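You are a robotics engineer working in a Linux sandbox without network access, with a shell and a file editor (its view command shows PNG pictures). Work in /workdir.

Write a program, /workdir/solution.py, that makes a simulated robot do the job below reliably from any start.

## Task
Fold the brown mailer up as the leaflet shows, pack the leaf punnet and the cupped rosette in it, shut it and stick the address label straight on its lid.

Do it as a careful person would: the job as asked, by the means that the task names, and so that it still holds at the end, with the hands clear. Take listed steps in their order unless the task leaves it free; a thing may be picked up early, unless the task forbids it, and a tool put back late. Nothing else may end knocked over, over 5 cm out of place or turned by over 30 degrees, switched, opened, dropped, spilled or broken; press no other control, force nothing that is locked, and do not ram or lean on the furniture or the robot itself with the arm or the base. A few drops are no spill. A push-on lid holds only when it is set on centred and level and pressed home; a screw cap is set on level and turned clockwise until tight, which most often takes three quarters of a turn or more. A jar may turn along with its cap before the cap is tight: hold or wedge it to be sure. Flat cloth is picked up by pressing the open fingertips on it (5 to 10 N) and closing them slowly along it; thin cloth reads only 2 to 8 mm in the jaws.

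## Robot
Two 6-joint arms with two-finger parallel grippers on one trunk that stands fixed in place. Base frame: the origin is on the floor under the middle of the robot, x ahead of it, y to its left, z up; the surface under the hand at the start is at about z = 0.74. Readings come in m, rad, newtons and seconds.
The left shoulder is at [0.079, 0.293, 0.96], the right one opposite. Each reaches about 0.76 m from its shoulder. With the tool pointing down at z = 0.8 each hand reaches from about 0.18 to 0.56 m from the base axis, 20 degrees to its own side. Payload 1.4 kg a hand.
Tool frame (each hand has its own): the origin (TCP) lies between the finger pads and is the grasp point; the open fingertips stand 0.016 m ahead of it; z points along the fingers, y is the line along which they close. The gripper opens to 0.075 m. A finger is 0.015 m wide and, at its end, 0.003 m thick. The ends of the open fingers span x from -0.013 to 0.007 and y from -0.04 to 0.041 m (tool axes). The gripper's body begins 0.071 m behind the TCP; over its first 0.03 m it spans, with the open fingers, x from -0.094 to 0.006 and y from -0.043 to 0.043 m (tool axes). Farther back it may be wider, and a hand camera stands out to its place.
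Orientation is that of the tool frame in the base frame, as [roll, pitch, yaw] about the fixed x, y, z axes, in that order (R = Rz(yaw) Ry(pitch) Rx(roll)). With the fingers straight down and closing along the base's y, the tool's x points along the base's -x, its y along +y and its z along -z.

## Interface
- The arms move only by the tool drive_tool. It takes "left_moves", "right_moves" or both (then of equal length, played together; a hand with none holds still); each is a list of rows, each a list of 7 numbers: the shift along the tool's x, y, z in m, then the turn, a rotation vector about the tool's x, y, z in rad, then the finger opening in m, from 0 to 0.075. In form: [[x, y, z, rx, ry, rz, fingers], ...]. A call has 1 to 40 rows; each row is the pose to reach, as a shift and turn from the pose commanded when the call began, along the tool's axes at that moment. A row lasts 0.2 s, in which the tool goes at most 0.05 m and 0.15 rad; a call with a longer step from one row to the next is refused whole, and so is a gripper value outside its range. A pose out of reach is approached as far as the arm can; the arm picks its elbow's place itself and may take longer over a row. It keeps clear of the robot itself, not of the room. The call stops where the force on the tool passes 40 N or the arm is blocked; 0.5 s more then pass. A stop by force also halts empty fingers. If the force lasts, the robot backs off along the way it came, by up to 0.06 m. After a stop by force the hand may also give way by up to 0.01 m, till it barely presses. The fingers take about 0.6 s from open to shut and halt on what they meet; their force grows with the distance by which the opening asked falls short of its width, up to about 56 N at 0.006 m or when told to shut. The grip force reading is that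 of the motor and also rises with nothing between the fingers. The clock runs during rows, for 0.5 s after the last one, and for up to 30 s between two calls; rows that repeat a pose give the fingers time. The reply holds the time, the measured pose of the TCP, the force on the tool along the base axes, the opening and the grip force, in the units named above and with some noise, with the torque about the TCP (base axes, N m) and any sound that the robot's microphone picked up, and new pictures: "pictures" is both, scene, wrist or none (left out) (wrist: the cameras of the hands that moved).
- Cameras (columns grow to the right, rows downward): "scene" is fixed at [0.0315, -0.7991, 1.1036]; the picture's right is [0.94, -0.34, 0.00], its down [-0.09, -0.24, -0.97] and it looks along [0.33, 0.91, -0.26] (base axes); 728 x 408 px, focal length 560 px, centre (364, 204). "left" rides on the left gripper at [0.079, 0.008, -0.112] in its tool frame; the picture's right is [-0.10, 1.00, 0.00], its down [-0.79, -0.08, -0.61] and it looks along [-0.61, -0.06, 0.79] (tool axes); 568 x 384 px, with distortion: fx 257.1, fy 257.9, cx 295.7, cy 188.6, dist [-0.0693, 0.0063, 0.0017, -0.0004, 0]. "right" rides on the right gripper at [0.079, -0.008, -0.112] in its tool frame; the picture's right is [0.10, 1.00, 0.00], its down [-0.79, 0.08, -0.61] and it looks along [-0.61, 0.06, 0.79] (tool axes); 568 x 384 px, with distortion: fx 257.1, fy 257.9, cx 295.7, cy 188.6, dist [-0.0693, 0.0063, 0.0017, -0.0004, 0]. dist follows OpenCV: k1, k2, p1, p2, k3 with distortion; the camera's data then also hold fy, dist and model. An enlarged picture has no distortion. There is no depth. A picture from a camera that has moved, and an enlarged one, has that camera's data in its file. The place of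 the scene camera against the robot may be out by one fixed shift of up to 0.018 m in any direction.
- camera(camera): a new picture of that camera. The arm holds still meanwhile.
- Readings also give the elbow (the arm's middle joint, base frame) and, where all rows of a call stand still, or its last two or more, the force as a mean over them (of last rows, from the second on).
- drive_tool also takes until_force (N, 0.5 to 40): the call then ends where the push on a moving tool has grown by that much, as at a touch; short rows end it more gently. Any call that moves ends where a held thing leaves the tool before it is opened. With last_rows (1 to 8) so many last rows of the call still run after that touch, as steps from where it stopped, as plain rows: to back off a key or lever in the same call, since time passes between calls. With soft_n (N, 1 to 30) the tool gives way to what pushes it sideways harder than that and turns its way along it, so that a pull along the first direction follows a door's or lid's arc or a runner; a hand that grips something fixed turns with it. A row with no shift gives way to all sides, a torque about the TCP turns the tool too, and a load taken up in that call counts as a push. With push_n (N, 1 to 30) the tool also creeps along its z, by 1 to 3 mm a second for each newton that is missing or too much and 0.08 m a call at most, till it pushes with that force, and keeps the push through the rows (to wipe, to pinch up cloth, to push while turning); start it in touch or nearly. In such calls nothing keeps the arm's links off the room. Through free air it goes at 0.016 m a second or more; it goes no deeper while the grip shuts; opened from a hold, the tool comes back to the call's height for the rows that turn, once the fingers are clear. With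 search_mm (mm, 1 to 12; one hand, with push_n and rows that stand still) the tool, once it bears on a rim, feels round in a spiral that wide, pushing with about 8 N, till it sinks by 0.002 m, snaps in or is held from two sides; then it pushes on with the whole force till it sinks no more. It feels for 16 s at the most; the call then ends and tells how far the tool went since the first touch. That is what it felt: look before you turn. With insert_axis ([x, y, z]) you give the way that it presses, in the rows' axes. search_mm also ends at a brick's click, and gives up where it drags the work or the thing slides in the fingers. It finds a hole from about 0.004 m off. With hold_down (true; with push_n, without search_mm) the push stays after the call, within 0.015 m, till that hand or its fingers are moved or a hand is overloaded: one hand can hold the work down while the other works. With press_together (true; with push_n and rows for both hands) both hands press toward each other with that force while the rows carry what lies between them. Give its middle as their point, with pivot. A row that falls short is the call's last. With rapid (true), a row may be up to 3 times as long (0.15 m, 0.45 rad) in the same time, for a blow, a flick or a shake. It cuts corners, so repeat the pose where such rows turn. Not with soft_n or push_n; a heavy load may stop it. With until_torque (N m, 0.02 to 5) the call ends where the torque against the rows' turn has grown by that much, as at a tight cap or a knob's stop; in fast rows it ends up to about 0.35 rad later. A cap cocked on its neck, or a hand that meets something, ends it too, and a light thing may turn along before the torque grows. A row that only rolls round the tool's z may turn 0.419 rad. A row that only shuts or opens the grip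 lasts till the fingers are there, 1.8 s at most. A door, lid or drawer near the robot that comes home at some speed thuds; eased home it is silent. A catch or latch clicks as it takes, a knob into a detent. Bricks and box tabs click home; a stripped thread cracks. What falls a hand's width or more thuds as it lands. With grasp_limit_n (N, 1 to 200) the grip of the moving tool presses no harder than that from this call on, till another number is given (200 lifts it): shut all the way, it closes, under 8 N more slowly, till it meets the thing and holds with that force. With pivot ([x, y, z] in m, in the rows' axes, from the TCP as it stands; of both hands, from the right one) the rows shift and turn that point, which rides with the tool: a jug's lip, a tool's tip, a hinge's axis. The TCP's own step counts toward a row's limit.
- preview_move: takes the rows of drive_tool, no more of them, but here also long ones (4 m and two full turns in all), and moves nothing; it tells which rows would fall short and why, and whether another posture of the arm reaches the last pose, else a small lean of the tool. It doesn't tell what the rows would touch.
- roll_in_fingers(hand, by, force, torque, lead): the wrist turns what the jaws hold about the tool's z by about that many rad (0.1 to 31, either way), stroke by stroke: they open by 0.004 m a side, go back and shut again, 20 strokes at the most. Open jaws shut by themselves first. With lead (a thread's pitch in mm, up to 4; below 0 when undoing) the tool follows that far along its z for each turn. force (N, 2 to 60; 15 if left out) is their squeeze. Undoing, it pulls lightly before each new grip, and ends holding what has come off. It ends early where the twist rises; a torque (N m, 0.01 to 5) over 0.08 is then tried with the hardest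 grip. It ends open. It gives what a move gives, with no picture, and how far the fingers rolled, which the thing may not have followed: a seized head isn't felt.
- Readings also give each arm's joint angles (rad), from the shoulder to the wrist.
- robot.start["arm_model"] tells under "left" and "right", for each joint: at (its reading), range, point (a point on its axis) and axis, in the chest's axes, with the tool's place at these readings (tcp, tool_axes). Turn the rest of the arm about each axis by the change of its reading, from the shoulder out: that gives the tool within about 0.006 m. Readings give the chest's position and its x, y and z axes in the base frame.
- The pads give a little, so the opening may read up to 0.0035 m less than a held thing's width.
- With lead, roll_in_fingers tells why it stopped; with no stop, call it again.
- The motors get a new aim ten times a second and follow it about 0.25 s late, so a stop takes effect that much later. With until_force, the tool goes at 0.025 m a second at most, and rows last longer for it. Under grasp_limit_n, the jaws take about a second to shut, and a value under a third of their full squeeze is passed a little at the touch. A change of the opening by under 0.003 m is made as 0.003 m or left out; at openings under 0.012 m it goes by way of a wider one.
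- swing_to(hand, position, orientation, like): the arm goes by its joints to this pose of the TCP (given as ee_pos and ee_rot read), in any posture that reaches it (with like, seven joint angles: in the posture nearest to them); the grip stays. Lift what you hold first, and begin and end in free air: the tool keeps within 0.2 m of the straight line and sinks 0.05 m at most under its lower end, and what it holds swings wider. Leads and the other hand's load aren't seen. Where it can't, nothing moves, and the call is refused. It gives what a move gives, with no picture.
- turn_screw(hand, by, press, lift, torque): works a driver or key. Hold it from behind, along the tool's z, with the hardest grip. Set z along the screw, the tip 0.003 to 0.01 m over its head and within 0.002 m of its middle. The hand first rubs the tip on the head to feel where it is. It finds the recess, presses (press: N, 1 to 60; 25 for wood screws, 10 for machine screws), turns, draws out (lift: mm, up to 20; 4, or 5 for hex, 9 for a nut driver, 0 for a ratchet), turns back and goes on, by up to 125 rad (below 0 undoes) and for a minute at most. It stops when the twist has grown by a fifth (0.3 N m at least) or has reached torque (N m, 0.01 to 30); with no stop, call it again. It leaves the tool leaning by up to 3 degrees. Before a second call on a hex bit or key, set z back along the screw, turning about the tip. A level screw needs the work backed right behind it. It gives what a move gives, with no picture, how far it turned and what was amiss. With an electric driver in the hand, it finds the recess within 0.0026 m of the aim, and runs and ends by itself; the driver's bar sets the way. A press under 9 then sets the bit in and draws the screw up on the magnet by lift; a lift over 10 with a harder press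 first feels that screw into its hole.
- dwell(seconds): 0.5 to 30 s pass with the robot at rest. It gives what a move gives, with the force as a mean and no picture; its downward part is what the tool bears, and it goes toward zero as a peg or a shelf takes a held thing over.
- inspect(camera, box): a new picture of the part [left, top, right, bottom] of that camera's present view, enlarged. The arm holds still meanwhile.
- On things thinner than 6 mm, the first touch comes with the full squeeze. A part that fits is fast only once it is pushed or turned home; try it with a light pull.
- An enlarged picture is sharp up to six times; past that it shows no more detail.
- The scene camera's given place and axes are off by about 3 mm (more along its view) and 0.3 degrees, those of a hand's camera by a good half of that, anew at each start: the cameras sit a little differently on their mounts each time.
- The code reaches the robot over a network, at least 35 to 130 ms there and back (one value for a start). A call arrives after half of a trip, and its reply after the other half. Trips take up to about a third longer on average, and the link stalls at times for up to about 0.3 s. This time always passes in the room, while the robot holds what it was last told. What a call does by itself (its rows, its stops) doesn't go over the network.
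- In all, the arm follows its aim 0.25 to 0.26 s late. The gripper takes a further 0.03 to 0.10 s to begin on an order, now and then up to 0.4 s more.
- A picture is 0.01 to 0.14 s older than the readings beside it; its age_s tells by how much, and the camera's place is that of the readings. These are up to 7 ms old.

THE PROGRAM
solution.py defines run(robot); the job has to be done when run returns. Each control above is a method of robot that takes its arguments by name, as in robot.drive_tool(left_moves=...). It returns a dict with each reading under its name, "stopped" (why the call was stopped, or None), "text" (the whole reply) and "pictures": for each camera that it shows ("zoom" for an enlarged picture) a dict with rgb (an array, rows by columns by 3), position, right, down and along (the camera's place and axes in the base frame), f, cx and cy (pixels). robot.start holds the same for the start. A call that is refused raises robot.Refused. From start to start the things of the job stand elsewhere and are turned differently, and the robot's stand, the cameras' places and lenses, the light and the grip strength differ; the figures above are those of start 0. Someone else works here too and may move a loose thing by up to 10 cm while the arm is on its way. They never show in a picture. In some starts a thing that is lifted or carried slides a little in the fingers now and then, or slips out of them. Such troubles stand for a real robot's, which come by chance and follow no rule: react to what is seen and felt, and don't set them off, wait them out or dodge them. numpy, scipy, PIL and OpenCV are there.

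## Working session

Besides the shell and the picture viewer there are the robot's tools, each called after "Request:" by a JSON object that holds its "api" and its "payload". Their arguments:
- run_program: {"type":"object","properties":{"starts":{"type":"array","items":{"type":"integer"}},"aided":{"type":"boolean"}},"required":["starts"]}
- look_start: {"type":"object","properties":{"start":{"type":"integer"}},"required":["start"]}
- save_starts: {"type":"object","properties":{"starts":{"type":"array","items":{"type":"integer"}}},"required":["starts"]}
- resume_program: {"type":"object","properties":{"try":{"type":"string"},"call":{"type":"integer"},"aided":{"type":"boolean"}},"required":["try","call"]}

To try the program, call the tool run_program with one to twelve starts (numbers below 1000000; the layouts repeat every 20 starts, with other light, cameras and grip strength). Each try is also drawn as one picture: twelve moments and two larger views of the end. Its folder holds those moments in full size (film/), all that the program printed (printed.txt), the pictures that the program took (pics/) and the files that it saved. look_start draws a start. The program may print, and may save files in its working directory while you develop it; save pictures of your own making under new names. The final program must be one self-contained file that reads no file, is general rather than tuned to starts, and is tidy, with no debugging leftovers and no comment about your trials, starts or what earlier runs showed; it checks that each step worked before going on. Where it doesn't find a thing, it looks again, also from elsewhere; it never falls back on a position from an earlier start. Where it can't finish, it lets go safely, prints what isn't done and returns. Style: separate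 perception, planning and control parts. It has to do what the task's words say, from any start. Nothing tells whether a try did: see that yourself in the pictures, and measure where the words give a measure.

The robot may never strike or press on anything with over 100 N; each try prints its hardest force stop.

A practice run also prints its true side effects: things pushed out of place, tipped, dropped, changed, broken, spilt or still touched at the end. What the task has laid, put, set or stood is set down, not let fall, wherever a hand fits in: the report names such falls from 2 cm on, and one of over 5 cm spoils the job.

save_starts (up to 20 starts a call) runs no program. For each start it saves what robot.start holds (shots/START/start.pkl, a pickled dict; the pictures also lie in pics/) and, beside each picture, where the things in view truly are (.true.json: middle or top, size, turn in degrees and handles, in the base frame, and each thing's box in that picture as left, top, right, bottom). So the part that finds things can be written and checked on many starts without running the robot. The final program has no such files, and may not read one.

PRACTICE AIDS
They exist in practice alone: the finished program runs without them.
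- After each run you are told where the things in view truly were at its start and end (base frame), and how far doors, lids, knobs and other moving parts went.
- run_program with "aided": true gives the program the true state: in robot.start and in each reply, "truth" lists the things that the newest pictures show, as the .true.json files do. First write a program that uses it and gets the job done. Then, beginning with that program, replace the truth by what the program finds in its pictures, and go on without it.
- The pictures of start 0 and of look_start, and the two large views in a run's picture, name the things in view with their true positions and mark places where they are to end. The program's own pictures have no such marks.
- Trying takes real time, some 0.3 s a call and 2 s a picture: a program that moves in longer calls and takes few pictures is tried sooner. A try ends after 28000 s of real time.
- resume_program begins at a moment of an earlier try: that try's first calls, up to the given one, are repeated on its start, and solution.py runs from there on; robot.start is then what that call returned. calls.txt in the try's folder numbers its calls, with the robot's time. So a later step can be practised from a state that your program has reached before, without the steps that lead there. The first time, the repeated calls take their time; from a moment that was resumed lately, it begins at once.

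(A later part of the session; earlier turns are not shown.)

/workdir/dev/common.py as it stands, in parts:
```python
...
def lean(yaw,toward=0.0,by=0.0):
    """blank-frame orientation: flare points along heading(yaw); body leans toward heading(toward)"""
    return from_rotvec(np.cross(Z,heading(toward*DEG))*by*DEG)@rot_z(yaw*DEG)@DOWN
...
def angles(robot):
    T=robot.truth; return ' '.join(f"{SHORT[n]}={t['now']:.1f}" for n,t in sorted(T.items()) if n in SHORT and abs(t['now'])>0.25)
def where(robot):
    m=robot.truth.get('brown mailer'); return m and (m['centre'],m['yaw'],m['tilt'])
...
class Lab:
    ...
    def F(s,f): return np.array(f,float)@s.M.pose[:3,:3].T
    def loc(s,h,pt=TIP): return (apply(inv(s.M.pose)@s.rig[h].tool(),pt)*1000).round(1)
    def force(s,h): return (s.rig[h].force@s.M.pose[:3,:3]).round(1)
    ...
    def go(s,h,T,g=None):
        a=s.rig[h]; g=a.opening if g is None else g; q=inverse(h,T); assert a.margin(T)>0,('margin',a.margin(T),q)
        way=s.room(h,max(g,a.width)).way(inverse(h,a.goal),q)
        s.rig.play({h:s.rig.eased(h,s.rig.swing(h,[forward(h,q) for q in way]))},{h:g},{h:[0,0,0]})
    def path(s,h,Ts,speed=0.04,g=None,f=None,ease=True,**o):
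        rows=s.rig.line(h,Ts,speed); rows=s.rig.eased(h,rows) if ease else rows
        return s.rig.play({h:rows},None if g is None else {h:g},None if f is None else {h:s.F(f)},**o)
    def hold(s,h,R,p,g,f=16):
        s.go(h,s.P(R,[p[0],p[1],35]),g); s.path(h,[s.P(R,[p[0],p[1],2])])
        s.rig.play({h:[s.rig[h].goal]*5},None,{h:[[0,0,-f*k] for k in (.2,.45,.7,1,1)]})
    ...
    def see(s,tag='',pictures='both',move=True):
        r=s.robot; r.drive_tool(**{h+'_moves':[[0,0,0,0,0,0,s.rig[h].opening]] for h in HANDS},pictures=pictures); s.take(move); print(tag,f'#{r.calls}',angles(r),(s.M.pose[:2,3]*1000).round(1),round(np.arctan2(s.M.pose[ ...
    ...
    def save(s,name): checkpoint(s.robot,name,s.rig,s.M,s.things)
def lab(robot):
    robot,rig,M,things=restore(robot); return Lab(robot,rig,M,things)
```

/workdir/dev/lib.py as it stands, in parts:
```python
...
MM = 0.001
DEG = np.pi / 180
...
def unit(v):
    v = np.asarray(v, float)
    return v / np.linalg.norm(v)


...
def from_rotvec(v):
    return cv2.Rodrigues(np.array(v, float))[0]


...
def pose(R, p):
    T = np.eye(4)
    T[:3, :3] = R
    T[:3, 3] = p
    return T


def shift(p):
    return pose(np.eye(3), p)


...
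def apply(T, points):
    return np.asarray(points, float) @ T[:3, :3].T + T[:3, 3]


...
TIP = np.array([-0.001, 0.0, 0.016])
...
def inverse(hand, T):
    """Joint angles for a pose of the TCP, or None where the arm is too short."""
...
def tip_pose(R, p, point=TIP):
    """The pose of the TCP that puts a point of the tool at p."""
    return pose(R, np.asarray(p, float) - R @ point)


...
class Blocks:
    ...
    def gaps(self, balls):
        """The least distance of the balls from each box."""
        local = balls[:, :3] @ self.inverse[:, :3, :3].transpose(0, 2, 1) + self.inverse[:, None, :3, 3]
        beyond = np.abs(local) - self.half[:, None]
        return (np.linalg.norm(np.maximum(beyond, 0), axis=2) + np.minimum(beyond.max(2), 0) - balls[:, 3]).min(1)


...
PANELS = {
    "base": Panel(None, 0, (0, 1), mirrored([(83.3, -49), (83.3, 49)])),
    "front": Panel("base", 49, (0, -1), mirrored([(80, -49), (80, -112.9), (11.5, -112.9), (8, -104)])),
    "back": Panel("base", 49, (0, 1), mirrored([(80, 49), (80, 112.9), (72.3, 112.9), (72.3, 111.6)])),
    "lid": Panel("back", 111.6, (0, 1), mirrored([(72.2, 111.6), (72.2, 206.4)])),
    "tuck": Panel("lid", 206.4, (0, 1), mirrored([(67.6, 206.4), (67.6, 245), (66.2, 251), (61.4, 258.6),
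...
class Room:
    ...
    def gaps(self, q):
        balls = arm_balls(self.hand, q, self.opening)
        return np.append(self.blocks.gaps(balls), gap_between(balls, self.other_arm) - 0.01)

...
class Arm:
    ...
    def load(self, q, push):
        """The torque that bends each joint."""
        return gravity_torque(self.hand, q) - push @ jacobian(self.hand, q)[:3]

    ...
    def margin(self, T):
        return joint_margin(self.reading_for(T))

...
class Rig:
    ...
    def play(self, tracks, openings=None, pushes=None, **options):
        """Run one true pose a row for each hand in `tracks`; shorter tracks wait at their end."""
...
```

```bash
cd /workdir; cat src/e_plan.py src/f_ctl.py
```

```text
# ======================================================================
# Planning: free ways for the arms
# ======================================================================

class Room:
    """What one arm has to keep clear of."""

    def __init__(self, hand, boxes, other_arm, opening):
        self.hand, self.other_arm, self.opening = hand, other_arm, opening
        self.blocks = Blocks(boxes)

    def gaps(self, q):
        balls = arm_balls(self.hand, q, self.opening)
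        return np.append(self.blocks.gaps(balls), gap_between(balls, self.other_arm) - 0.01)

    def way(self, start, goal, room=0.015):
        """Joint angles from start to goal with free straight stretches between them."""
        near = [(q, np.minimum(self.gaps(q) - 0.002, room)) for q in (start, goal)]

        def free(q):
            need = np.minimum(*(least + 0.06 * np.abs(q - end).max() for end, least in near))
            return (self.gaps(q) >= np.minimum(need, room)).all()

        def joined(a, b):
            count = int(np.abs(b - a).max() / 0.035) + 1
            return all(free(a + (b - a) * k / count) for k in sorted(range(1, count + 1), key=lambda k: -(k & -k)))

        if joined(start, goal):
            return [goal]
        random = np.random.default_rng(0)
        trees = [[(start, None)], [(goal, None)]]
        for attempt in range(4000):
            grown, other = trees[attempt % 2], trees[1 - attempt % 2]
            aim = start + (goal - start) * random.uniform() + random.normal(size=6) * (0.25 + attempt / 3000)
            aim = np.clip(aim, JOINT_LOW + 0.1, JOINT_HIGH - 0.1)
            parent = min(grown, key=lambda node: np.linalg.norm(node[0] - aim))
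            q = parent[0] + (aim - parent[0]) * min(1, 0.4 / np.linalg.norm(aim - parent[0]))
            if joined(parent[0], q):
                grown.append((q, parent))
                meeting = min(other, key=lambda node: np.linalg.norm(node[0] - q))
                if joined(q, meeting[0]):
                    halves = [lineage(grown[-1]), lineage(meeting)][::1 - 2 * (attempt % 2)]
                    return straightened(halves[0][::-1] + halves[1], joined)
        raise Trouble(f"the {self.hand} arm finds no free way")


def lineage(node):
    return [] if node is None else [node[0]] + lineage(node[1])


def straightened(way, joined):
    """The way without its start and without the corners that can be cut."""
    kept, at = [], 0
    while at < len(way) - 1:
        at = next(k for k in range(len(way) - 1, at, -1) if k == at + 1 or joined(way[at], way[k]))
        kept.append(way[at])
    return kept

# ======================================================================
# Control
# ======================================================================

OPEN = 0.075
STIFFNESS = np.array([80.0, 80.0, 80.0, 10.0, 10.0, 10.0])


class Arm:
    """What is known of one arm, and the commands that make up for its friction."""

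    def __init__(self, hand, reply):
        self.hand = hand
        self.calibration = Calibration(hand)
        self.friction = np.array([0.36, 1.4, 1.0, 0.8, 0.7, 0.75]) * DEG
        self.commanded = read_pose(reply, hand)
        self.joints = inverse(hand, self.commanded)
        self.aim = self.joints.copy()
        self.sense = np.zeros(6)
        self.bias = np.zeros(6)
        self.push = np.zeros(3)
        self.opening = self.width = reply[hand + "_grip_width"]
        self.goal = self.tool()

    def tool(self):
        """The true pose of the TCP."""
        return self.calibration.tool(self.joints, self.sense, self.load(self.joints, self.push))

    def load(self, q, push):
        """The torque that bends each joint."""
        return gravity_torque(self.hand, q) - push @ jacobian(self.hand, q)[:3]

    def tip(self):
        return apply(self.tool(), TIP)

    def lag(self):
        """How far the fingertips have stayed from where they were sent."""
        return self.tip() - apply(self.goal, TIP)

    def reading_for(self, T):
        q = inverse(self.hand, T)
        return None if q is None else q - self.calibration.error(q, self.sense)

    def margin(self, T):
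        return joint_margin(self.reading_for(T))

    def command_for(self, T, push):
        """The pose to command next so that the TCP truly goes to T and the fingertips push with that force."""
        q0 = inverse(self.hand, T)
        if q0 is None:
            raise Trouble(f"the {self.hand} arm cannot reach that far")
        aim = q0 - self.calibration.error(q0, 0)
        self.sense = np.clip(self.sense + (aim - self.aim) / 0.0015, -1, 1)
        self.aim, self.goal, self.push = aim, T, np.asarray(push, float)
        q = aim + self.sense * (self.friction + self.calibration.values[6:12]) + self.bias
        q += self.push @ jacobian(self.hand, q0)[:3] * (1 / STIFFNESS + self.calibration.sag)
        if joint_margin(q) < -0.1:
            raise Trouble(f"the {self.hand} arm's joints do not allow that pose")
        return forward(self.hand, np.clip(q, JOINT_LOW + 0.004, JOINT_HIGH - 0.004))

    def shortfall(self):
        """By how much each joint's reading falls short of its aim."""
        return self.aim + self.sense * self.calibration.values[6:12] - self.joints

    def trim(self, gain=1.0, limit=np.inf):
        """Lean the commands on by what the joints fell short."""
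        short = self.shortfall()
        short[np.abs(short) < 0.0012] = 0
        back = (short * self.sense < 0) | (np.abs(self.sense) < 1)
        self.sense = np.where(back & (short != 0), np.sign(short), self.sense)
        self.bias = np.clip(self.bias + gain * np.where(back, 0, short), -limit, limit)

    def start_afresh(self):
        """Take the measured pose as the commanded one, as the robot does after a stop."""
        self.commanded, self.aim = forward(self.hand, self.joints), self.joints.copy()
        self.sense, self.bias, self.push = np.zeros(6), np.zeros(6), np.zeros(3)
        self.goal = self.tool()

    def update(self, reply):
        self.joints = inverse(self.hand, read_pose(reply, self.hand))
        self.width = reply[self.hand + "_grip_width"]
        self.force = np.array(reply[self.hand + "_contact_force"])


class Rig:
    """Moves the hands along true poses and takes pictures with true camera poses."""

    def __init__(self, robot):
        self.robot = robot
        self.arms = {h: Arm(h, robot.start) for h in HANDS}
        self.reply = robot.start
        self.heard = []

    def __getitem__(self, hand):
        return self.arms[hand]

    def play(self, tracks, openings=None, pushes=None, **options):
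        """Run one true pose a row for each hand in `tracks`; shorter tracks wait at their end."""
        count = max(len(track) for track in tracks.values())
        commands = {}
        for hand, track in tracks.items():
            arm = self.arms[hand]
            widths = (openings or {}).get(hand, arm.opening)
            widths = list(np.atleast_1d(widths))
            forces = list(np.atleast_2d((pushes or {}).get(hand, arm.push)))
            rows = zip(*((list(items) + [items[-1]] * count)[:count] for items in (track, forces, widths)))
            commands[hand] = [(arm.command_for(T, F), float(np.clip(w, 0, OPEN))) for T, F, w in rows]
        commands = self._within_row_limits(commands)
        count = len(next(iter(commands.values())))
        for first in range(0, count, 40):
            moves = {}
            for hand, rows in commands.items():
                arm, rows = self.arms[hand], rows[first:first + 40]
                back = inv(arm.commanded)
                moves[hand + "_moves"] = [[*map(float, untwist(back @ T)), w] for T, w in rows]
                arm.commanded, arm.opening = rows[-1]
            self._take(self.robot.drive_tool(**moves, **options))
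            if self.reply["stopped"] or "short" in self.reply["text"]:
                for hand in commands:
                    if self.reply["stopped"] or hand + " hand out of reach" in self.reply["text"]:
                        self.arms[hand].start_afresh()
                return False
        return True

    def _within_row_limits(self, commands):
        last = {h: self.arms[h].commanded for h in commands}
        split = {h: [] for h in commands}
        for rows in zip(*commands.values()):
            steps = [untwist(inv(last[h]) @ T) for h, (T, _) in zip(commands, rows)]
            parts = int(max(max(np.linalg.norm(s[:3]) / 0.047, np.linalg.norm(s[3:]) / 0.14) for s in steps)) + 1
            for h, (T, width) in zip(commands, rows):
                split[h] += [(blend(last[h], T, k / parts, np.zeros(3)), width) for k in range(1, parts + 1)]
                last[h] = T
        return split

    def _take(self, reply):
        self.reply = reply
        for arm in self.arms.values():
            arm.update(reply)

    def line(self, hand, poses, speed):
        """Rows that take the fingertips straight through the given poses, at `speed` in m/s."""
        rows, last = [], self.arms[hand].goal
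        for T in poses:
            way = np.linalg.norm(apply(T, TIP) - apply(last, TIP))
            turn = np.linalg.norm(to_rotvec(last[:3, :3].T @ T[:3, :3]))
            count = int(max(way / (0.2 * speed), turn / min(0.11, 1.2 * speed))) + 1
            rows += [blend(last, T, k / count) for k in range(1, count + 1)]
            last = T
        return rows

    def swing(self, hand, poses):
        """Rows that go through the given poses evenly in the joints."""
        rows, last = [], inverse(hand, self.arms[hand].goal)
        for T in poses:
            q = inverse(hand, T)
            if q is None:
                raise Trouble(f"the {hand} arm cannot reach that far")
            count = int(np.abs(q - last).max() / 0.08) + 1
            rows += [forward(hand, last + (q - last) * k / count) for k in range(1, count + 1)]
            last = q
        return rows

    def eased(self, hand, rows):
        """The same rows with a gentle end."""
        before = rows[-2] if len(rows) > 1 else self.arms[hand].goal
        return rows[:-1] + [blend(before, rows[-1], t) for t in (0.6, 0.9, 1.0, 1.0)]

    def move(self, hand, *poses, speed=0.08, opening=None, **options):
        rows = self.eased(hand, self.line(hand, poses, speed))
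        return self.play({hand: rows}, None if opening is None else {hand: opening}, **options)

    def settle(self, hand, tolerance=0.0008, tries=4, limit=0.03):
        """Trim the commands till the fingertips are where they were sent."""
        arm = self.arms[hand]
        for _ in range(tries):
            if np.linalg.norm(arm.lag()) < tolerance:
                return True
            arm.trim(limit=limit)
            self.play({hand: [arm.goal] * 2})
        return np.linalg.norm(arm.lag()) < tolerance

    def grip(self, hand, opening, rows=4, **options):
        return self.play({hand: [self.arms[hand].goal] * rows}, {hand: opening}, **options)

    def look(self, camera, box=None):
        """A new picture, enlarged if a box is given, with the true pose of its camera."""
        if box is None:
            picture = Picture(self.robot.camera(camera=camera)["pictures"][camera])
        else:
            picture = Picture(self.robot.inspect(camera=camera, box=[int(b) for b in box])["pictures"]["zoom"])
        if camera in HANDS:
            arm = self.arms[camera]
            picture.hand, picture.joints, picture.sense = camera, arm.joints.copy(), arm.sense.copy()
            picture.mount = inv(forward(camera, arm.joints)) @ picture.pose
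            picture.pose = arm.tool() @ arm.calibration.mount_error @ picture.mount
        mask_hands(picture, self.arms)
        return picture
```

```bash
cd /workdir; cat dev/spy.py dev/common.py dev/e3.py dev/e8.py dev/build.py
```

```text
import pickle,base64,zlib
np.set_printoptions(precision=2,suppress=True,linewidth=170)
class Spy:
    def __init__(s,robot,calls=0): s._r=robot; s.calls=calls; s.start=robot.start; s.Refused=robot.Refused; s.truth={}
    def __getattr__(s,n):
        f=getattr(s._r,n)
        def g(**k):
            r=f(**k); s.calls+=1
            if r.get('truth') and r.get('pictures'): s.truth={t['name'].replace('brown mailer ',''):t for t in r['truth']}
            if r.get('stopped') or 'short' in r['text']: print('  !!',s.calls,r.get('stopped'),[l[:200] for l in r['text'].split('\n') if 'short' in l])
            for l in r['text'].split('\n'):
                if 'sound' in l or 'click' in l or 'thud' in l or 'heard' in l: print('  ~~',s.calls,l[:150])
            return r
        return g
def _plain(o):
    if isinstance(o,Spy): return None
    if type(o).__module__==Spy.__module__: return ('@',type(o).__name__,{k:_plain(v) for k,v in o.__dict__.items() if k!='reply'})
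    if isinstance(o,dict): return {k:_plain(v) for k,v in o.items()}
    if isinstance(o,(list,tuple)): return type(o)(_plain(v) for v in o)
    return o
def _rich(o):
    if isinstance(o,tuple) and len(o)==3 and isinstance(o[0],str) and o[0]=='@':
        x=object.__new__(globals()[o[1]]); x.__dict__.update({k:_rich(v) for k,v in o[2].items()}); return x
    if isinstance(o,dict): return {k:_rich(v) for k,v in o.items()}
    if isinstance(o,(list,tuple)): return type(o)(_rich(v) for v in o)
    return o
def keep(name,o): open(name+'.pkz','wb').write(zlib.compress(pickle.dumps(_plain(o)),1))
def fetch(f): return _rich(pickle.loads(zlib.decompress(open(f,'rb').read())))
def checkpoint(robot,name,*o): keep('ck_'+name,(robot.calls,o)); print('checkpoint',name,'call',robot.calls)
def restore(robot):
    calls,o=_rich(pickle.loads(zlib.decompress(base64.b64decode(CHECKPOINT))))
    robot=Spy(robot,calls); rig=o[0]; rig.robot=robot; rig.reply=robot.start
    for a in rig.arms.values(): a.__dict__.setdefault('push',np.zeros(3))
    return (robot,)+tuple(o)

def mask_hands(p,arms):
    p.free[:4]=p.free[-4:]=0; p.free[:,:4]=p.free[:,-4:]=0
SHORT={'front wall':'F','back wall':'B','lid':'L','tuck flap':'T'}
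for _s in('left','right'):
    for _n,_k in(('outer wall','o'),('wall top','t'),('inner wall','i'),('front ear','fe'),('back ear','be'),('lid wing','w')): SHORT[_s+' '+_n]=_s[0]+_k
def status(robot,rig,tag,cam='scene',box=None):
    p=rig.look(cam,box); T=robot.truth; m=T.get('brown mailer')
    print(tag,f'#{robot.calls}',' '.join(f"{SHORT[n]}={t['now']:.0f}" for n,t in sorted(T.items()) if n in SHORT and abs(t['now'])>0.4),m and (m['centre'],m['yaw'],m['tilt']))
    return p
def lean(yaw,toward=0.0,by=0.0):
    """blank-frame orientation: flare points along heading(yaw); body leans toward heading(toward)"""
    return from_rotvec(np.cross(Z,heading(toward*DEG))*by*DEG)@rot_z(yaw*DEG)@DOWN
def boxaround(robot,B,half=130,p=(0,0.03,0.04)):
    x,y=Picture(robot.start['pictures']['scene']).project(apply(B,p)) if 'scene' in robot.start['pictures'] else (0,0)
    return [x-half,y-half*0.56,x+half,y+half*0.56]
def angles(robot):
    T=robot.truth; return ' '.join(f"{SHORT[n]}={t['now']:.1f}" for n,t in sorted(T.items()) if n in SHORT and abs(t['now'])>0.25)
def where(robot):
    m=robot.truth.get('brown mailer'); return m and (m['centre'],m['yaw'],m['tilt'])
def st(robot,tag='',pictures='both'):
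    robot.drive_tool(left_moves=[[0,0,0,0,0,0,RIG['left'].opening]],right_moves=[[0,0,0,0,0,0,RIG['right'].opening]],pictures=pictures)
    print(tag,f'#{robot.calls}',angles(robot),where(robot))
LONG={'front wall':'front','back wall':'back','lid':'lid','tuck flap':'tuck'}
for _s in('left','right'):
    for _n,_k in(('outer wall','outer'),('wall top','top'),('inner wall','inner'),('front ear','front ear'),('back ear','back ear'),('lid wing','wing')): LONG[_s+' '+_n]=_s+' '+_k
TABLE=(shift([0.5,0,0.64]),(1,1,0.1))
class Lab:
    """experiments in the box frame (mm), with truth for the box state"""
    def __init__(s,robot,rig,M,things): s.robot,s.rig,s.M,s.things=robot,rig,M,things
    def P(s,R,p,pt=TIP): return s.M.pose@tip_pose(R,np.array(p,float)*MM,pt)
    def F(s,f): return np.array(f,float)@s.M.pose[:3,:3].T
    def loc(s,h,pt=TIP): return (apply(inv(s.M.pose)@s.rig[h].tool(),pt)*1000).round(1)
    def force(s,h): return (s.rig[h].force@s.M.pose[:3,:3]).round(1)
    def room(s,h,g=None):
        o=s.rig['left' if h=='right' else 'right']
        return Room(h,{'table':TABLE,'plinth':PLINTH}|s.things|s.M.boxes(),arm_balls(o.hand,inverse(o.hand,o.tool()),o.width),s.rig[h].width if g is None else g)
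    def go(s,h,T,g=None):
        a=s.rig[h]; g=a.opening if g is None else g; q=inverse(h,T); assert a.margin(T)>0,('margin',a.margin(T),q)
        way=s.room(h,max(g,a.width)).way(inverse(h,a.goal),q)
        s.rig.play({h:s.rig.eased(h,s.rig.swing(h,[forward(h,q) for q in way]))},{h:g},{h:[0,0,0]})
    def path(s,h,Ts,speed=0.04,g=None,f=None,ease=True,**o):
        rows=s.rig.line(h,Ts,speed); rows=s.rig.eased(h,rows) if ease else rows
        return s.rig.play({h:rows},None if g is None else {h:g},None if f is None else {h:s.F(f)},**o)
    def hold(s,h,R,p,g,f=16):
        s.go(h,s.P(R,[p[0],p[1],35]),g); s.path(h,[s.P(R,[p[0],p[1],2])])
        s.rig.play({h:[s.rig[h].goal]*5},None,{h:[[0,0,-f*k] for k in (.2,.45,.7,1,1)]})
    def unhold(s,h,up=40):
        a=s.rig[h]; s.rig.play({h:[a.goal]*3+s.rig.line(h,[shift([0,0,up*MM])@a.goal],0.06)},None,{h:[a.push*.6,a.push*.3,[0,0,0]]})
    def see(s,tag='',pictures='both',move=True):
        r=s.robot; r.drive_tool(**{h+'_moves':[[0,0,0,0,0,0,s.rig[h].opening]] for h in HANDS},pictures=pictures); s.take(move); print(tag,f'#{r.calls}',angles(r),(s.M.pose[:2,3]*1000).round(1),round(np.arctan2(s.M.pose[1,0],s.M.pose[0,0])/DEG,1),(where(r) or [0,0,'?'])[2])
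    def take(s,move=True):
        T=s.robot.truth
        for n,t in T.items():
            if n in LONG: s.M.angles[LONG[n]]=t['now']*DEG
        if move and 'brown mailer' in T:
            m=T['brown mailer']; yaw=m['yaw']*DEG; yaw+=np.pi*(np.sin(yaw)>0); new=pose(rot_z(yaw),[*m['centre'][:2],0.7415])
            Q=Mailer(np.eye(4),s.M.angles).poses(); A=[np.zeros(3)]; Bs=[m['centre']]
            for n,t in T.items():
                if n in LONG:
                    k=LONG[n]; p=PANELS[k].crease+[0,(-0.081 if 'front' in k else 0.081) if 'ear' in k else 0.159 if 'wing' in k else 0,0]
                    A.append(apply(Q[k],p)); Bs.append(t['pivot'])
            A=np.array(A); Bs=np.array(Bs)
            r=least_squares(lambda x:np.r_[(A@rot_z(x[2]).T+[x[0],x[1],0]-Bs)[:,:2].ravel(),0.06*(x[2]-yaw)],[*m['centre'][:2],yaw]).x
            s.M.pose=pose(rot_z(r[2]),[r[0],r[1],0.7415])
    def save(s,name): checkpoint(s.robot,name,s.rig,s.M,s.things)
def lab(robot):
    robot,rig,M,things=restore(robot); return Lab(robot,rig,M,things)

def mask_hands(p,arms):
    g=p.rgb.astype(np.float32); s=(g[...,0]-g[...,2])/(g[...,0]+g[...,2]+10); d=(cv2.GaussianBlur(s,(0,0),1.5)<0.08).astype(np.uint8)
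    if p.hand and p.dist is not None:
        d[:130]=0; d[265:]=1; p.free=(cv2.dilate(d,np.ones((9,9)))==0).astype(np.float32)
    p.free[:4]=p.free[-4:]=0; p.free[:,:4]=p.free[:,-4:]=0

def survey(rig):
    table=0.74
    park={h:tip_pose(rot_z(s*0.3)@DOWN,[0.30,-s*0.27,0.93]) for h,s in (('left',-1),('right',1))}
    rig.play({h:rig.eased(h,rig.swing(h,[park[h]])) for h in HANDS},{h:OPEN for h in HANDS})
    sight=[]; blank=None; lags={h:[] for h in HANDS}
    for h,s in (('right',1),('left',-1)):
        arm=rig[h]
        T=tip_pose(rot_z(s*1.0)@rot_y(-0.2)@DOWN,[0.29,-s*0.16,0.94])
        rig.play({h:rig.eased(h,rig.swing(h,[T]))}); p=rig.look(h)
        fits=[fit_blank(p,B,0) for B in search_blank(p,table)]; f=max(fits,key=lambda f:f.matched)
        print(h,[(x.matched,round(x.share,2)) for x in fits])
        assert f.good
        sight.append((p,f))
        if blank is None:
            B=p.pose@f.pose; blank=pose(rot_z(np.arctan2(B[1,0],B[0,0])),[B[0,3],B[1,3],table+CARD/2])
        cal,blank=calibrate(sight,blank,table); arm.calibration=cal[h]; arm.goal=arm.tool()
        for k,(yaw,tx,ty,u,v,w) in enumerate(((0.9,0,-0.3,0.12,-0.02,0.13),(1.5,0.3,-0.1,0.1,0.06,0.09),(1.7,-0.4,-0.5,0.07,0.05,0.1),(0.9,-0.5,-0.1,0.04,0.0,0.08),(0.1,-0.2,-0.4,0.02,-0.02,0.11),(0.1,0.5,-0.2,0.0,0.0,0.07),(0.7,0.35,-0.55,0.05,0.0,0.06),(1.0,0,0,0.1,0.0,0.07))):
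            T=tip_pose(rot_z(s*yaw)@rot_y(ty)@rot_x(s*tx)@DOWN,apply(blank,[s*u,v,w]))
            if arm.margin(T)<0.05: print('skip',k); continue
            rig.play({h:rig.eased(h,rig.swing(h,[T]))}); p=rig.look(h)
            lags[h].append((arm.sense.copy(),arm.shortfall()))
            f=fit_blank(p,blank,(3.2 if k<2 else 1.6)*DEG); D=untwist(inv(p.pose)@blank@inv(f.pose))
            print(h,k,f.matched,round(f.share,2),'pred err',(D[:3]*1000).round(1),(D[3:]/DEG).round(2),'short',(arm.shortfall()*arm.sense/DEG).round(1))
            if f.good: sight.append((p,f))
            if k<3 or k==7: cal,blank=calibrate(sight,blank,table); arm.calibration=cal[h]; arm.goal=arm.calibration.tool(arm.aim,0)
        arm.friction+=np.median([a*b for a,b in lags[h]],0); print('friction',arm.friction/DEG)
        rig.play({h:rig.eased(h,rig.swing(h,[park[h]]))})
    cal,blank=calibrate(sight,blank,table)
    for h in HANDS: rig[h].calibration=cal[h]; rig[h].goal=cal[h].tool(rig[h].aim,0); print(h,cal[h].values[:15]/DEG,cal[h].values[15:18]*1000)
    print('blank',blank[:3,3]*1000,np.arctan2(blank[1,0],blank[0,0])/DEG)
    return blank

def run(robot):
    robot=Spy(robot); rig=Rig(robot); blank=survey(rig)
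    checkpoint(robot,'cal',rig,blank)
    h='right'; arm=rig[h]; cam=Picture(robot.start['pictures']['scene'])
    for which,g in (('y',0.075),('x',0.075),('x',0.0)):
        p=np.array([0.36,-0.36,0.93]); d=unit(cam.pose[:3,3]-p-[0,0,0.04]); z=unit(-Z+d*d[2])
        R=axes(z,np.cross(d,z)*-1 if which=='y' else d)
        if arm.margin(tip_pose(R,p))<0: R=R@rot_z(np.pi)
        rig.play({h:rig.eased(h,rig.swing(h,[tip_pose(R,p)]))},{h:g}); rig.settle(h)
        x,y=cam.project(p+[0,0,0.07]); z1=rig.look('scene',[x-150,y-85,x+150,y+85]); x,y=cam.project(p+[0,0,0.02]); z2=rig.look('scene',[x-62,y-35,x+62,y+35])
        keep(f'por_{which}{g}',(z1,z2,arm.tool(),rig.look(h)))
    rng=np.random.default_rng(0); R=rot_z(1.0)@rot_y(-0.3)@DOWN; p=apply(blank,[0.1,0,0.06])
    rig.play({h:rig.eased(h,rig.swing(h,[tip_pose(R,p)]))})
    for k in range(16):
        d=unit(rng.normal(size=3))*(0.03,0.01,0.004,0.002)[k//4]; p=p+d*[1,1,0.6]
        rig.move(h,tip_pose(R,p),speed=0.04); a=arm.lag()*1000; n=robot.calls; rig.settle(h); print(a.round(1),(arm.lag()*1000).round(1),robot.calls-n,(arm.bias/DEG).round(1))
def run(robot):
    L=lab(robot); robot,rig=L.robot,L.rig
    L.things['board']=(pose(rot_z(-59*DEG),[0.4,0.256,0.755]),(.065,.11,.02))
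    L.hold('left',lean(30,210,5),(0,0),0.07,5); B=L.M.pose
    goal=pose(rot_z(-90*DEG),[0.335,-0.09,B[2,3]]); rel=inv(B)@rig['left'].goal
    rig.play({'left':rig.eased('left',rig.line('left',[goal@rel],0.04))}); L.unhold('left',70); L.see('dragged'); L.save('dragged')
    L.hold('left',lean(0,180,40),(35,-12),0.05,14); print(L.loc('left'),L.force('left')); L.see('held'); L.save('held')
    h='right'; R=lean(180,90,10)
    L.go(h,L.P(R,[98,117,30]),0.0); L.path(h,[L.P(R,[98,117,-1])],0.03); print(L.loc(h),L.force(h)); L.see('in gap','wrist',False)
    rows=rig.line(h,[L.P(R,[97,111,-2])],0.015); rows+=rows[-1:]*3
    rig.play({h:rows},None,{h:[L.F([0,-5*min(1,k/4),-1.5]) for k in range(len(rows))]}); print(L.loc(h),L.force(h))
    for a0,a1 in ((0,8),(8,16),(16,28),(28,40),(40,55)):
        A=np.linspace(a0,a1,6)[1:]*DEG
        rig.play({h:[L.P(lean(180,90,10-a/DEG*0.5),[97,49+62*np.cos(a),62*np.sin(a)-1.5]) for a in A]},None,{h:[L.F([0,-5*np.cos(a),-5*np.sin(a)]) for a in A]},pictures='wrist'); print(a1,L.loc(h),L.force(h),angles(robot),where(robot))
    L.see()
import sys,glob,base64
src=''.join(open(f).read() for f in sorted(glob.glob('/workdir/src/*.py')))+open('/workdir/dev/spy.py').read()
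open('/workdir/dev/lib.py','w').write(src)
for a in sys.argv[1:]:
    src+=('\nCHECKPOINT=%r\n'%base64.b64encode(open(a,'rb').read()) if a.endswith('.pkz') else open(a).read())
if sys.argv[1:]: open('/workdir/solution.py','w').write(src); compile(src,'s','exec')
```

View /workdir/start0/pics/000_scene.png

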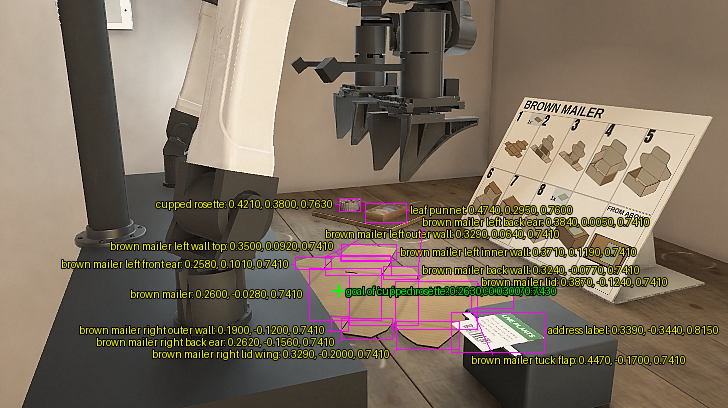

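```bash
cd /workdir; ls runs/018_start1 runs/018_start1/pics | head -50; cat runs/018_start1/printed.txt; python3 -c "
import json
d=json.load(open('shots/1/pics/000_scene.true.json')) if __import__('os').path.exists('shots/1/pics/000_scene.true.json') else None
import glob
print(glob.glob('shots/1/**',recursive=True))
"; ls pics; nproc; free -g
```

```text
runs/018_start1:
calls.txt
ck_dragged.pkz
ck_held.pkz
film
film.png
pics
printed.txt
solution.py

runs/018_start1/pics:
062_left.json
062_left.png
069_left.json
069_left.png
069_right.json
069_right.png
069_scene.json
069_scene.png
074_left.json
074_left.png
074_right.json
074_right.png
074_scene.json
074_scene.png
078_left.json
078_left.png
078_right.json
078_right.png
080_right.json
080_right.png
081_right.json
081_right.png
082_right.json
082_right.png
084_right.json
084_right.png
085_right.json
085_right.png
086_left.json
086_left.png
086_right.json
086_right.png
086_scene.json
086_scene.png
  !! 51 None ['left hand out of reach, approached as far as the arm can: row 8 (row 8: the arm would meet the other arm; short by 0.013 m and 0.0 rad)']
dragged #52  [319.8 -71.7] -83.4 0
checkpoint dragged call 52
[ 34.1 -13.9   7.5] [ 0.8 -0.4 14. ]
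held #56  [319.7 -71.7] -83.4 0
checkpoint held call 56
[ 96.2 118.4   2.9] [0.4 0.3 0.9]
in gap #59  [319.7 -71.7] -83.4 0
[ 95.3 104.3   1.4] [0.2 3.5 1.7]
8 [101.8  81.9   3.6] [-1.1  3.9  1.2]  ([0.319, -0.072, 0.741], -84.0, 0)
16 [105.1  65.5   4. ] [-1.2  3.2 -0.3]  ([0.319, -0.072, 0.741], -84.0, 0)
28 [105.8  71.4  10.4] [-0.8  6.  -2.6]  ([0.319, -0.072, 0.741], -84.0, 0)
40 [106.3  83.4  20.2] [-0.4  9.3 -3.4]  ([0.319, -0.072, 0.741], -84.0, 0)
  !! 65 None ['right hand out of reach, approached as far as the arm can: row 2 (row 2: the arm would meet the other arm; short by 0.005 m and 0.052 rad)']
55 [105.3  80.7  20.3] [ 0.4  9.5 -4.3]  ([0.319, -0.072, 0.741], -84.0, 0)
 #66  [318.7 -71.7] -83.7 0
['shots/1/', 'shots/1/start.pkl', 'shots/1/pics', 'shots/1/pics/000_scene.png', 'shots/1/pics/000_left.json', 'shots/1/pics/000_left.png', 'shots/1/pics/000_scene.json', 'shots/1/pics/000_scene.true.json', 'shots/1/pics/000_right.true.json', 'shots/1/pics/000_right.png', 'shots/1/pics/000_left.true.json', 'shots/1/pics/000_right.json']
2
               total        used        free      shared  buff/cache   available
Mem:               3           0           3           0           0           3
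Swap:              0           0           0
```

```bash
cd /workdir; cat dev/lay.py; cd dev; python3 lay.py; ls -la *.png; python3 -c "
import json
for t in json.load(open('../shots/1/pics/000_scene.true.json'))[:60] if isinstance(json.load(open('../shots/1/pics/000_scene.true.json')),list) else json.load(open('../shots/1/pics/000_scene.true.json')).items(): print(str(t)[:330])
" | cut -c1-330 | head -12
```

```text
from lib import *
import json,glob
ims=[]
for s in range(20):
    st=pickle.load(open(f'../shots/{s}/start.pkl','rb')); cell=0.0028; corner=(0.05,-0.6); size=(260,430)
    out=np.zeros(size+(3,),np.uint8)
    for c in ('left','right','scene'):
        p=Picture(st['pictures'][c])
        if c!='scene': p.free[215:]=0
        v,ok=p.level_view(p.rgb,0.74,corner,size,cell); out[ok]=v[ok]
    out=np.ascontiguousarray(out[::-1,::-1,::-1])
    px=lambda q:(int(size[1]-1-(q[1]-corner[1])/cell),int(size[0]-1-(q[0]-corner[0])/cell))
    T={}
    for f in glob.glob(f'../shots/{s}/pics/*.true.json'):
        d=json.load(open(f))
        for t in (d if isinstance(d,list) else d['things']): T[t['name']]=t
    m=T['brown mailer']; yaw=m['yaw']*DEG
    if np.sin(yaw)>0: yaw+=np.pi
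    Bm=pose(rot_z(yaw),m['centre']); o=np.r_[BLANK_HALF,BLANK_HALF[::-1]*[-1,1]]
    cv2.polylines(out,[np.array([px(q) for q in apply(Bm,np.c_[o,o[:,0]*0])])],True,(0,255,0),1)
    l=T.get('address label')
    if l:
        y=l['yaw']*DEG; y+=np.pi*(np.sin(y)>0); L=pose(rot_z(y),l['centre']); cv2.polylines(out,[np.array([px(q) for q in apply(L,[[-.06,-.012,0],[.06,-.012,0],[.06,.106,0],[-.06,.106,0]])])],True,(0,0,255),1)
    for x in (0.16,0.35,0.6): cv2.line(out,px((x,-0.6)),px((x,0.6)),(255,128,0),1)
    cv2.line(out,px((0.05,0)),px((0.8,0)),(255,128,0),1)
    cv2.putText(out,str(s),(3,16),0,0.6,(0,255,255),2); ims.append(out)
cv2.imwrite('a.png',np.vstack([np.hstack(ims[i*4:i*4+4]) for i in range(5)]))
-rw-r--r-- 1 agent agent 3011546 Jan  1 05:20 a.png
-rw-r--r-- 1 agent agent 1951949 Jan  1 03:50 b.png
-rw-r--r-- 1 agent agent 1481707 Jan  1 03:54 blank.png
('time_s', 0.0)
('things', [{'name': 'brown mailer', 'centre': [0.282, -0.097, 0.741], 'size': [0.166, 0.098, 0.003], 'yaw': -84.0, 'tilt': 0, 'foot_top_z': [0.74, 0.743], 'box': [271, 240, 348, 295]}, {'name': 'leaf punnet', 'centre': [0.357, 0.23, 0.76], 'size': [0.085, 0.052, 0.017], 'yaw': -59.0, 'tilt': 0, 'foot_top_z': [0.752, 0.769], 'bo
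```

View /workdir/dev/a.png

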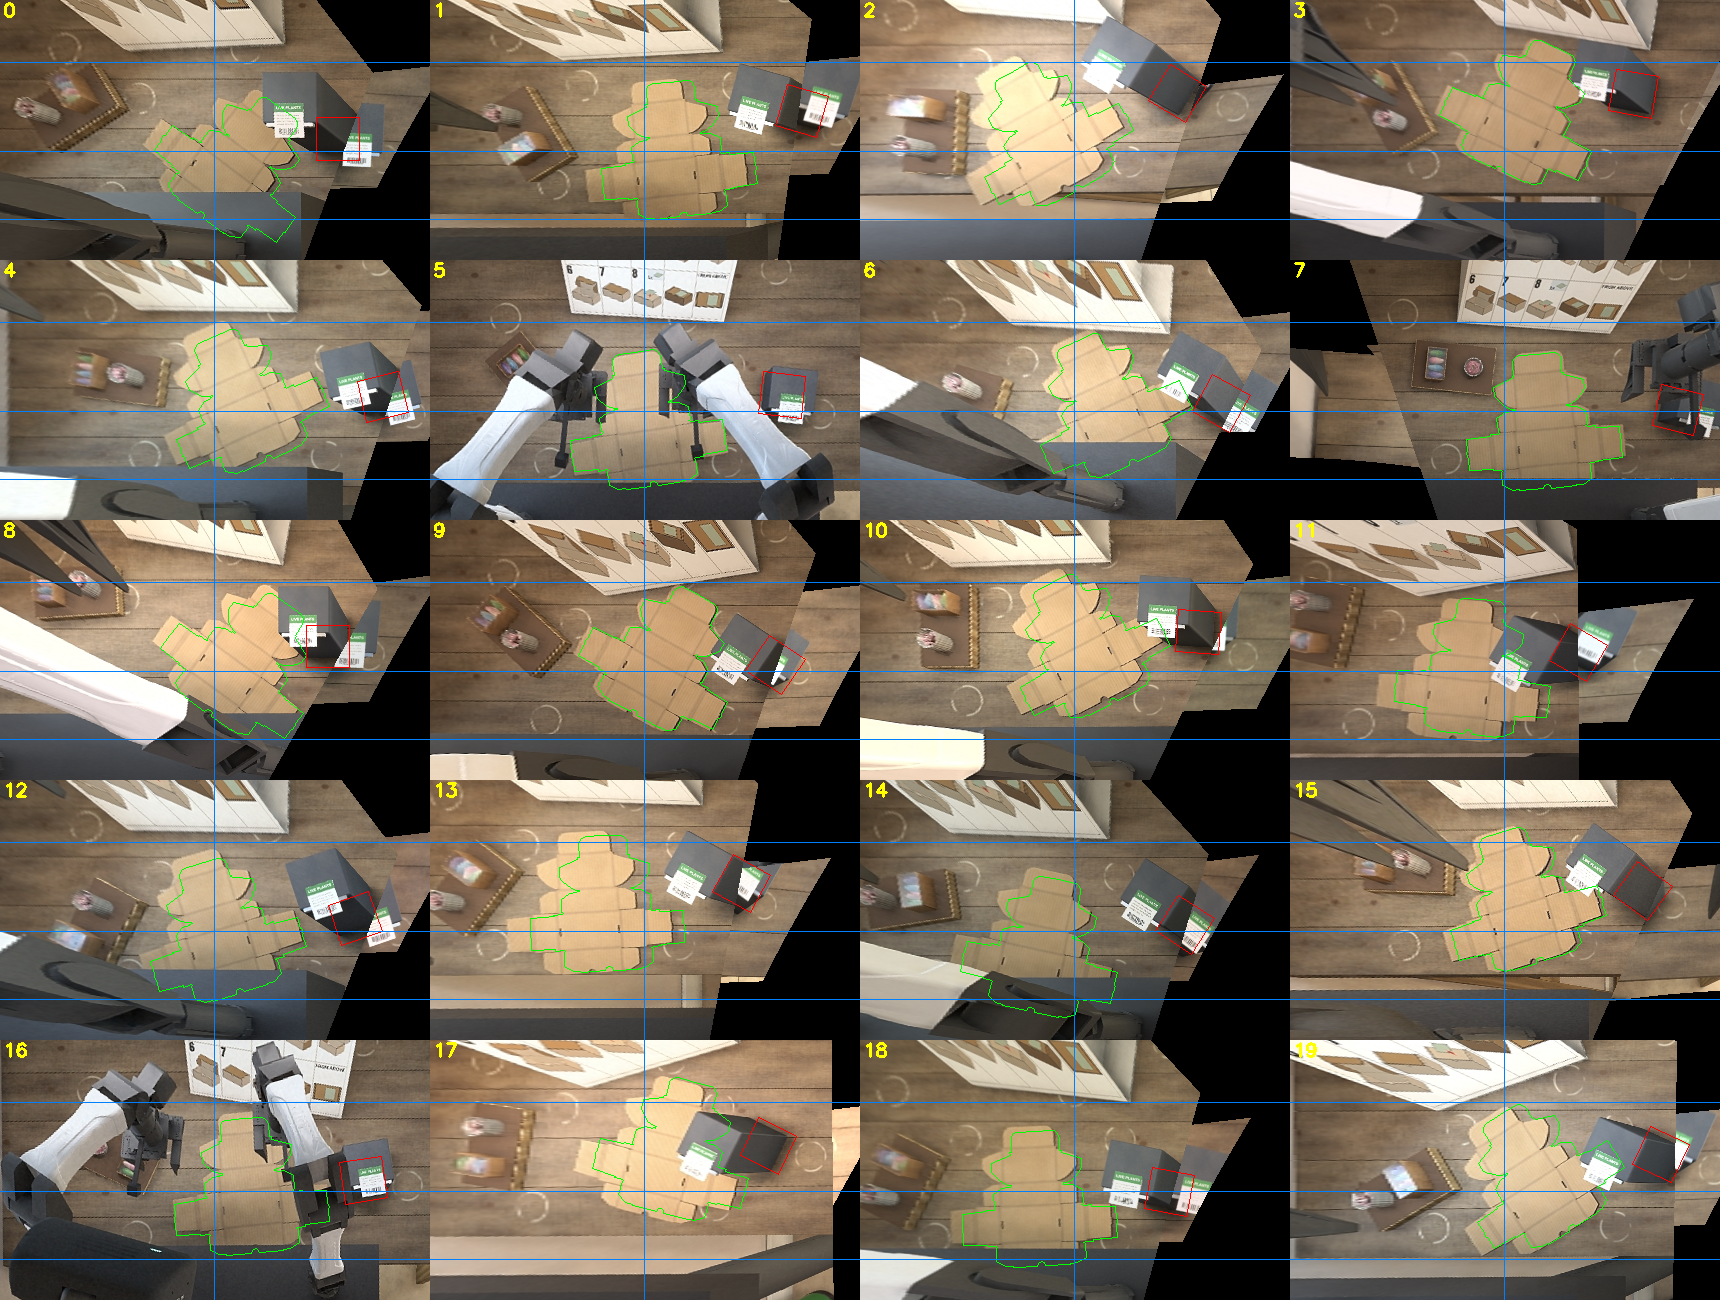

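```bash
cd /workdir; cat >> dev/common.py <<'EOF'
def FT(g,sign): return TIP+[0,sign*(g/2+0.0012),0]
def about(p,axis,a):
    R=from_rotvec(unit(axis)*a*DEG); p=np.array(p,float)*MM; return pose(R,p-R@p)
def check(L,h,Ts,g,tag=''):
    room=L.room(h,g); names=room.blocks.names+['other']; qs=[inverse(h,T) for T in Ts]
    if any(q is None for q in qs): print(tag,'UNREACHABLE'); return
    G=np.array([room.gaps(q) for q in qs]).min(0)
    print(tag,'margin %.2f'%min(L.rig[h].margin(T) for T in Ts),{n:int(x*1000) for n,x in zip(names,G) if x<0.015 and n not in PANELS and n!='table'})
def edge_lift(L,h,R,p,inward,hinge,axis,top,follow=0.0,C=5,Q=2.0,g=0.075,gap=6,cuts=(),R2=None):
    rig=L.rig; inward=np.array(inward,float); p=np.array([p[0],p[1],-1.5]); sign=-np.sign(R[:,1]@inward); pt=FT(g,sign)
    P=lambda q:tip_pose(R,q*MM,pt); B=L.M.pose
    def at(a):
        A=about(hinge,axis,a); q=apply(A,p*MM); Ra=from_rotvec(unit(axis)*a*DEG*follow)@R
        t=unit(np.cross(axis,q-np.array(hinge)*MM))
        return B@tip_pose(Ra,q,pt),L.F(C*A[:3,:3]@inward+t*Q*min(1,a/10))
    check(L,h,[at(a)[0] for a in np.linspace(0,top,6)],g,'lift')
    L.go(h,B@P(p-gap*inward+[0,0,25]),g); L.path(h,[B@P(p-gap*inward+[0,0,3])],0.03)
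    rig.play({h:[B@P(p-gap*inward)]*4},None,{h:[[0,0,-k] for k in (1,2,2.5,2.5)]}); print(' down',L.loc(h,pt),L.force(h))
    ks=np.minimum(np.arange(1,9)/6,1)
    rig.play({h:[B@P(p-gap*inward*(1-k)) for k in ks]},None,{h:[L.F(C*k*inward-Z*(2.5-k)) for k in ks]}); print(' in',L.loc(h,pt),L.force(h))
    r=np.linalg.norm(np.cross(unit(axis),p-hinge)); A=[0]
    while A[-1]<top: A.append(min(top,A[-1]+min(1.5+A[-1]*r/57*0.25,6)/r*57.3))
    A=np.array(A[1:]); last=0
    for c in (*cuts,top):
        rows=[at(a) for a in A[(A>last)&(A<=c)]]; last=c
        rig.play({h:[x[0] for x in rows]},None,{h:[x[1] for x in rows]},pictures='wrist'); print(' ',c,L.loc(h,pt),(apply(about(hinge,axis,c),p*MM)*1000).round(0),L.force(h),angles(L.robot),where(L.robot))
    return pt
EOF
cat > dev/e9.py <<'EOF'
def run(robot):
    L=lab(robot); robot,rig=L.robot,L.rig
    L.hold('left',lean(0,180,40),(-15,-5),0.06,14); print(L.loc('left'),L.force('left')); L.see('held'); L.save('held')
    h='right'
    pt=edge_lift(L,h,lean(180,90,18),(98,109.5),(0,-1,0),(0,49,0),X,50,0.7,cuts=(12,28))
    a=rig[h]; T=a.goal
    rig.play({h:[T]*3},None,{h:[a.push*.5,a.push*0,a.push*0]}); print(L.loc(h,pt))
    L.path(h,[T@shift([0,0,-0.04])],0.04); L.see('released'); L.save('b1')
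EOF
python3 dev/build.py runs/018_start1/ck_dragged.pkz dev/common.py dev/e9.py
```

```text
(no output)
```

Request:
{"api": "resume_program", "payload": {"try": "018_start1", "call": 52, "aided": true}}

```text
start 1: the program ran to its end; ended at 130 s after 14 calls; force stops 0; side effects: post box is still touched; picture: runs/019_start1/film.png
truly, at the start (base frame, m): brown mailer middle [0.282, -0.097, 0.741], turned -84.0 degrees; leaf punnet middle [0.357, 0.23, 0.76], turned -59.0 degrees; brown mailer inside top [0.286, -0.096, 0.743], turned -84.0 degrees; cupped rosette middle [0.442, 0.282, 0.763], turned -59.0 degrees; address label middle [0.419, -0.427, 0.815], turned -106.0 degrees; brown mailer right back ear middle [0.371, -0.189, 0.741], turned to 0.0 degrees (shut 90.0, open 0.0); brown mailer right outer wall middle [0.294, -0.211, 0.741], turned to -0.0 degrees (shut 90.0, open 0.0); brown mailer left inner wall middle [0.264, 0.086, 0.741], turned to -0.0 degrees (shut 90.0, open 0.0); brown mailer right wall top middle [0.298, -0.246, 0.741], turned to -0.0 degrees (shut 90.0, open 0.0); brown mailer left wall top middle [0.267, 0.052, 0.741], turned to -0.0 degrees (shut 90.0, open 0.0); brown mailer back wall middle [0.363, -0.088, 0.741], turned to -0.0 degrees (shut 90.0, open 0.0); brown mailer right inner wall middle [0.301, -0.28, 0.741], turned to -0.0 degrees (shut 90.0, open 0.0); brown mailer right lid wing middle [0.45, -0.175, 0.741], turned to 0.0 degrees (shut 90.0, open 0.0); brown mailer left outer wall middle [0.271, 0.018, 0.741], turned to -0.0 degrees (shut 90.0, open 0.0); brown mailer left back ear middle [0.351, 0.012, 0.741], turned to 0.0 degrees (shut 90.0, open 0.0); brown mailer right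 front ear middle [0.214, -0.206, 0.741], turned to -0.0 degrees (shut 90.0, open 0.0)
truly, at the end (base frame, m): brown mailer middle [0.32, -0.071, 0.741], turned -83.0 degrees; brown mailer inside top [0.324, -0.071, 0.743], turned -83.0 degrees; address label middle [0.419, -0.427, 0.815], turned -106.0 degrees; brown mailer front wall middle [0.24, -0.081, 0.742], turned to 0.0 degrees (shut 90.0, open 0.0); brown mailer left outer wall middle [0.306, 0.043, 0.742], turned to 0.0 degrees (shut 90.0, open 0.0); brown mailer back wall middle [0.4, -0.062, 0.742], turned to 0.0 degrees (shut 90.0, open 0.0); brown mailer right back ear middle [0.41, -0.163, 0.742], turned to 0.0 degrees (shut 90.0, open 0.0); brown mailer right outer wall middle [0.333, -0.186, 0.742], turned to 0.0 degrees (shut 90.0, open 0.0); brown mailer right wall top middle [0.337, -0.22, 0.742], turned to 0.0 degrees (shut 90.0, open 0.0); brown mailer left front ear middle [0.229, 0.02, 0.742], turned to 0.0 degrees (shut 90.0, open 0.0); brown mailer left back ear middle [0.386, 0.038, 0.742], turned to 0.0 degrees (shut 90.0, open 0.0); brown mailer left wall top middle [0.302, 0.077, 0.742], turned to 0.1 degrees (shut 90.0, open 0.0); brown mailer right inner wall middle [0.341, -0.254, 0.742], turned to -0.0 degrees (shut 90.0, open 0.0); brown mailer right front ear middle [0.253, -0.181, 0.742], turned to 0.0 degrees (shut 90.0, open 0.0); brown mailer right lid wing middle [0.489, -0.147, 0.742], turned to 0.0 degrees (shut 90.0, open 0.0); brown mailer left inner wall middle [0.298, 0.111, 0.742], turned to 0.0 degrees (shut 90.0, open 0.0)
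truly, parts that move: brown mailer right back ear turns from 90 (shut) to 0 (open) degrees: 0 at the start, 0 to 0 on the way, 0 at the end; brown mailer right outer wall turns from 90 (shut) to 0 (open) degrees: -0 at the start, -0 to -0 on the way, 0 at the end; brown mailer left inner wall turns from 90 (shut) to 0 (open) degrees: -0 at the start, -0 to -0 on the way, 0 at the end; brown mailer right wall top turns from 90 (shut) to 0 (open) degrees: -0 at the start, -0 to -0 on the way, 0 at the end; brown mailer left wall top turns from 90 (shut) to 0 (open) degrees: -0 at the start, -0 to 0.1 on the way, 0.1 at the end; brown mailer back wall turns from 90 (shut) to 0 (open) degrees: -0 at the start, -0 to -0 on the way, 0 at the end; brown mailer right inner wall turns from 90 (shut) to 0 (open) degrees: -0 at the start, -0 to -0 on the way, -0 at the end; brown mailer right lid wing turns from 90 (shut) to 0 (open) degrees: 0 at the start, 0 to 0 on the way, 0 at the end
[-15.9  -6.6   7.2] [ 1.3 -0.9 12.9]
held #56  [319.6 -71.7] -83.4 0
checkpoint held call 56
lift margin 0.41 {'other': -17}
 down [ 93.6 118.8  19.4] [ 4.3  4.  11.6]
 in [ 97.4 111.   18.3] [ 5.  10.7 11.3]
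  12 [107.4  58.5   4.6] [ 98. 108.  11.] [-0.2  2.6  0.3]  ([0.32, -0.071, 0.741], -83.0, 0)
  28 [109.5  50.1  12.2] [ 98. 103.  27.] [-0.9  2.7 -1.1]  ([0.32, -0.071, 0.741], -83.0, 0)
  50 [110.5  43.6  18.7] [98. 89. 45.] [-1.1  1.4 -1.5]  ([0.32, -0.071, 0.741], -83.0, 0)
[106.   72.9  36.5]
released #66  [319.6 -71.4] -83.4 0
checkpoint b1 call 66
```

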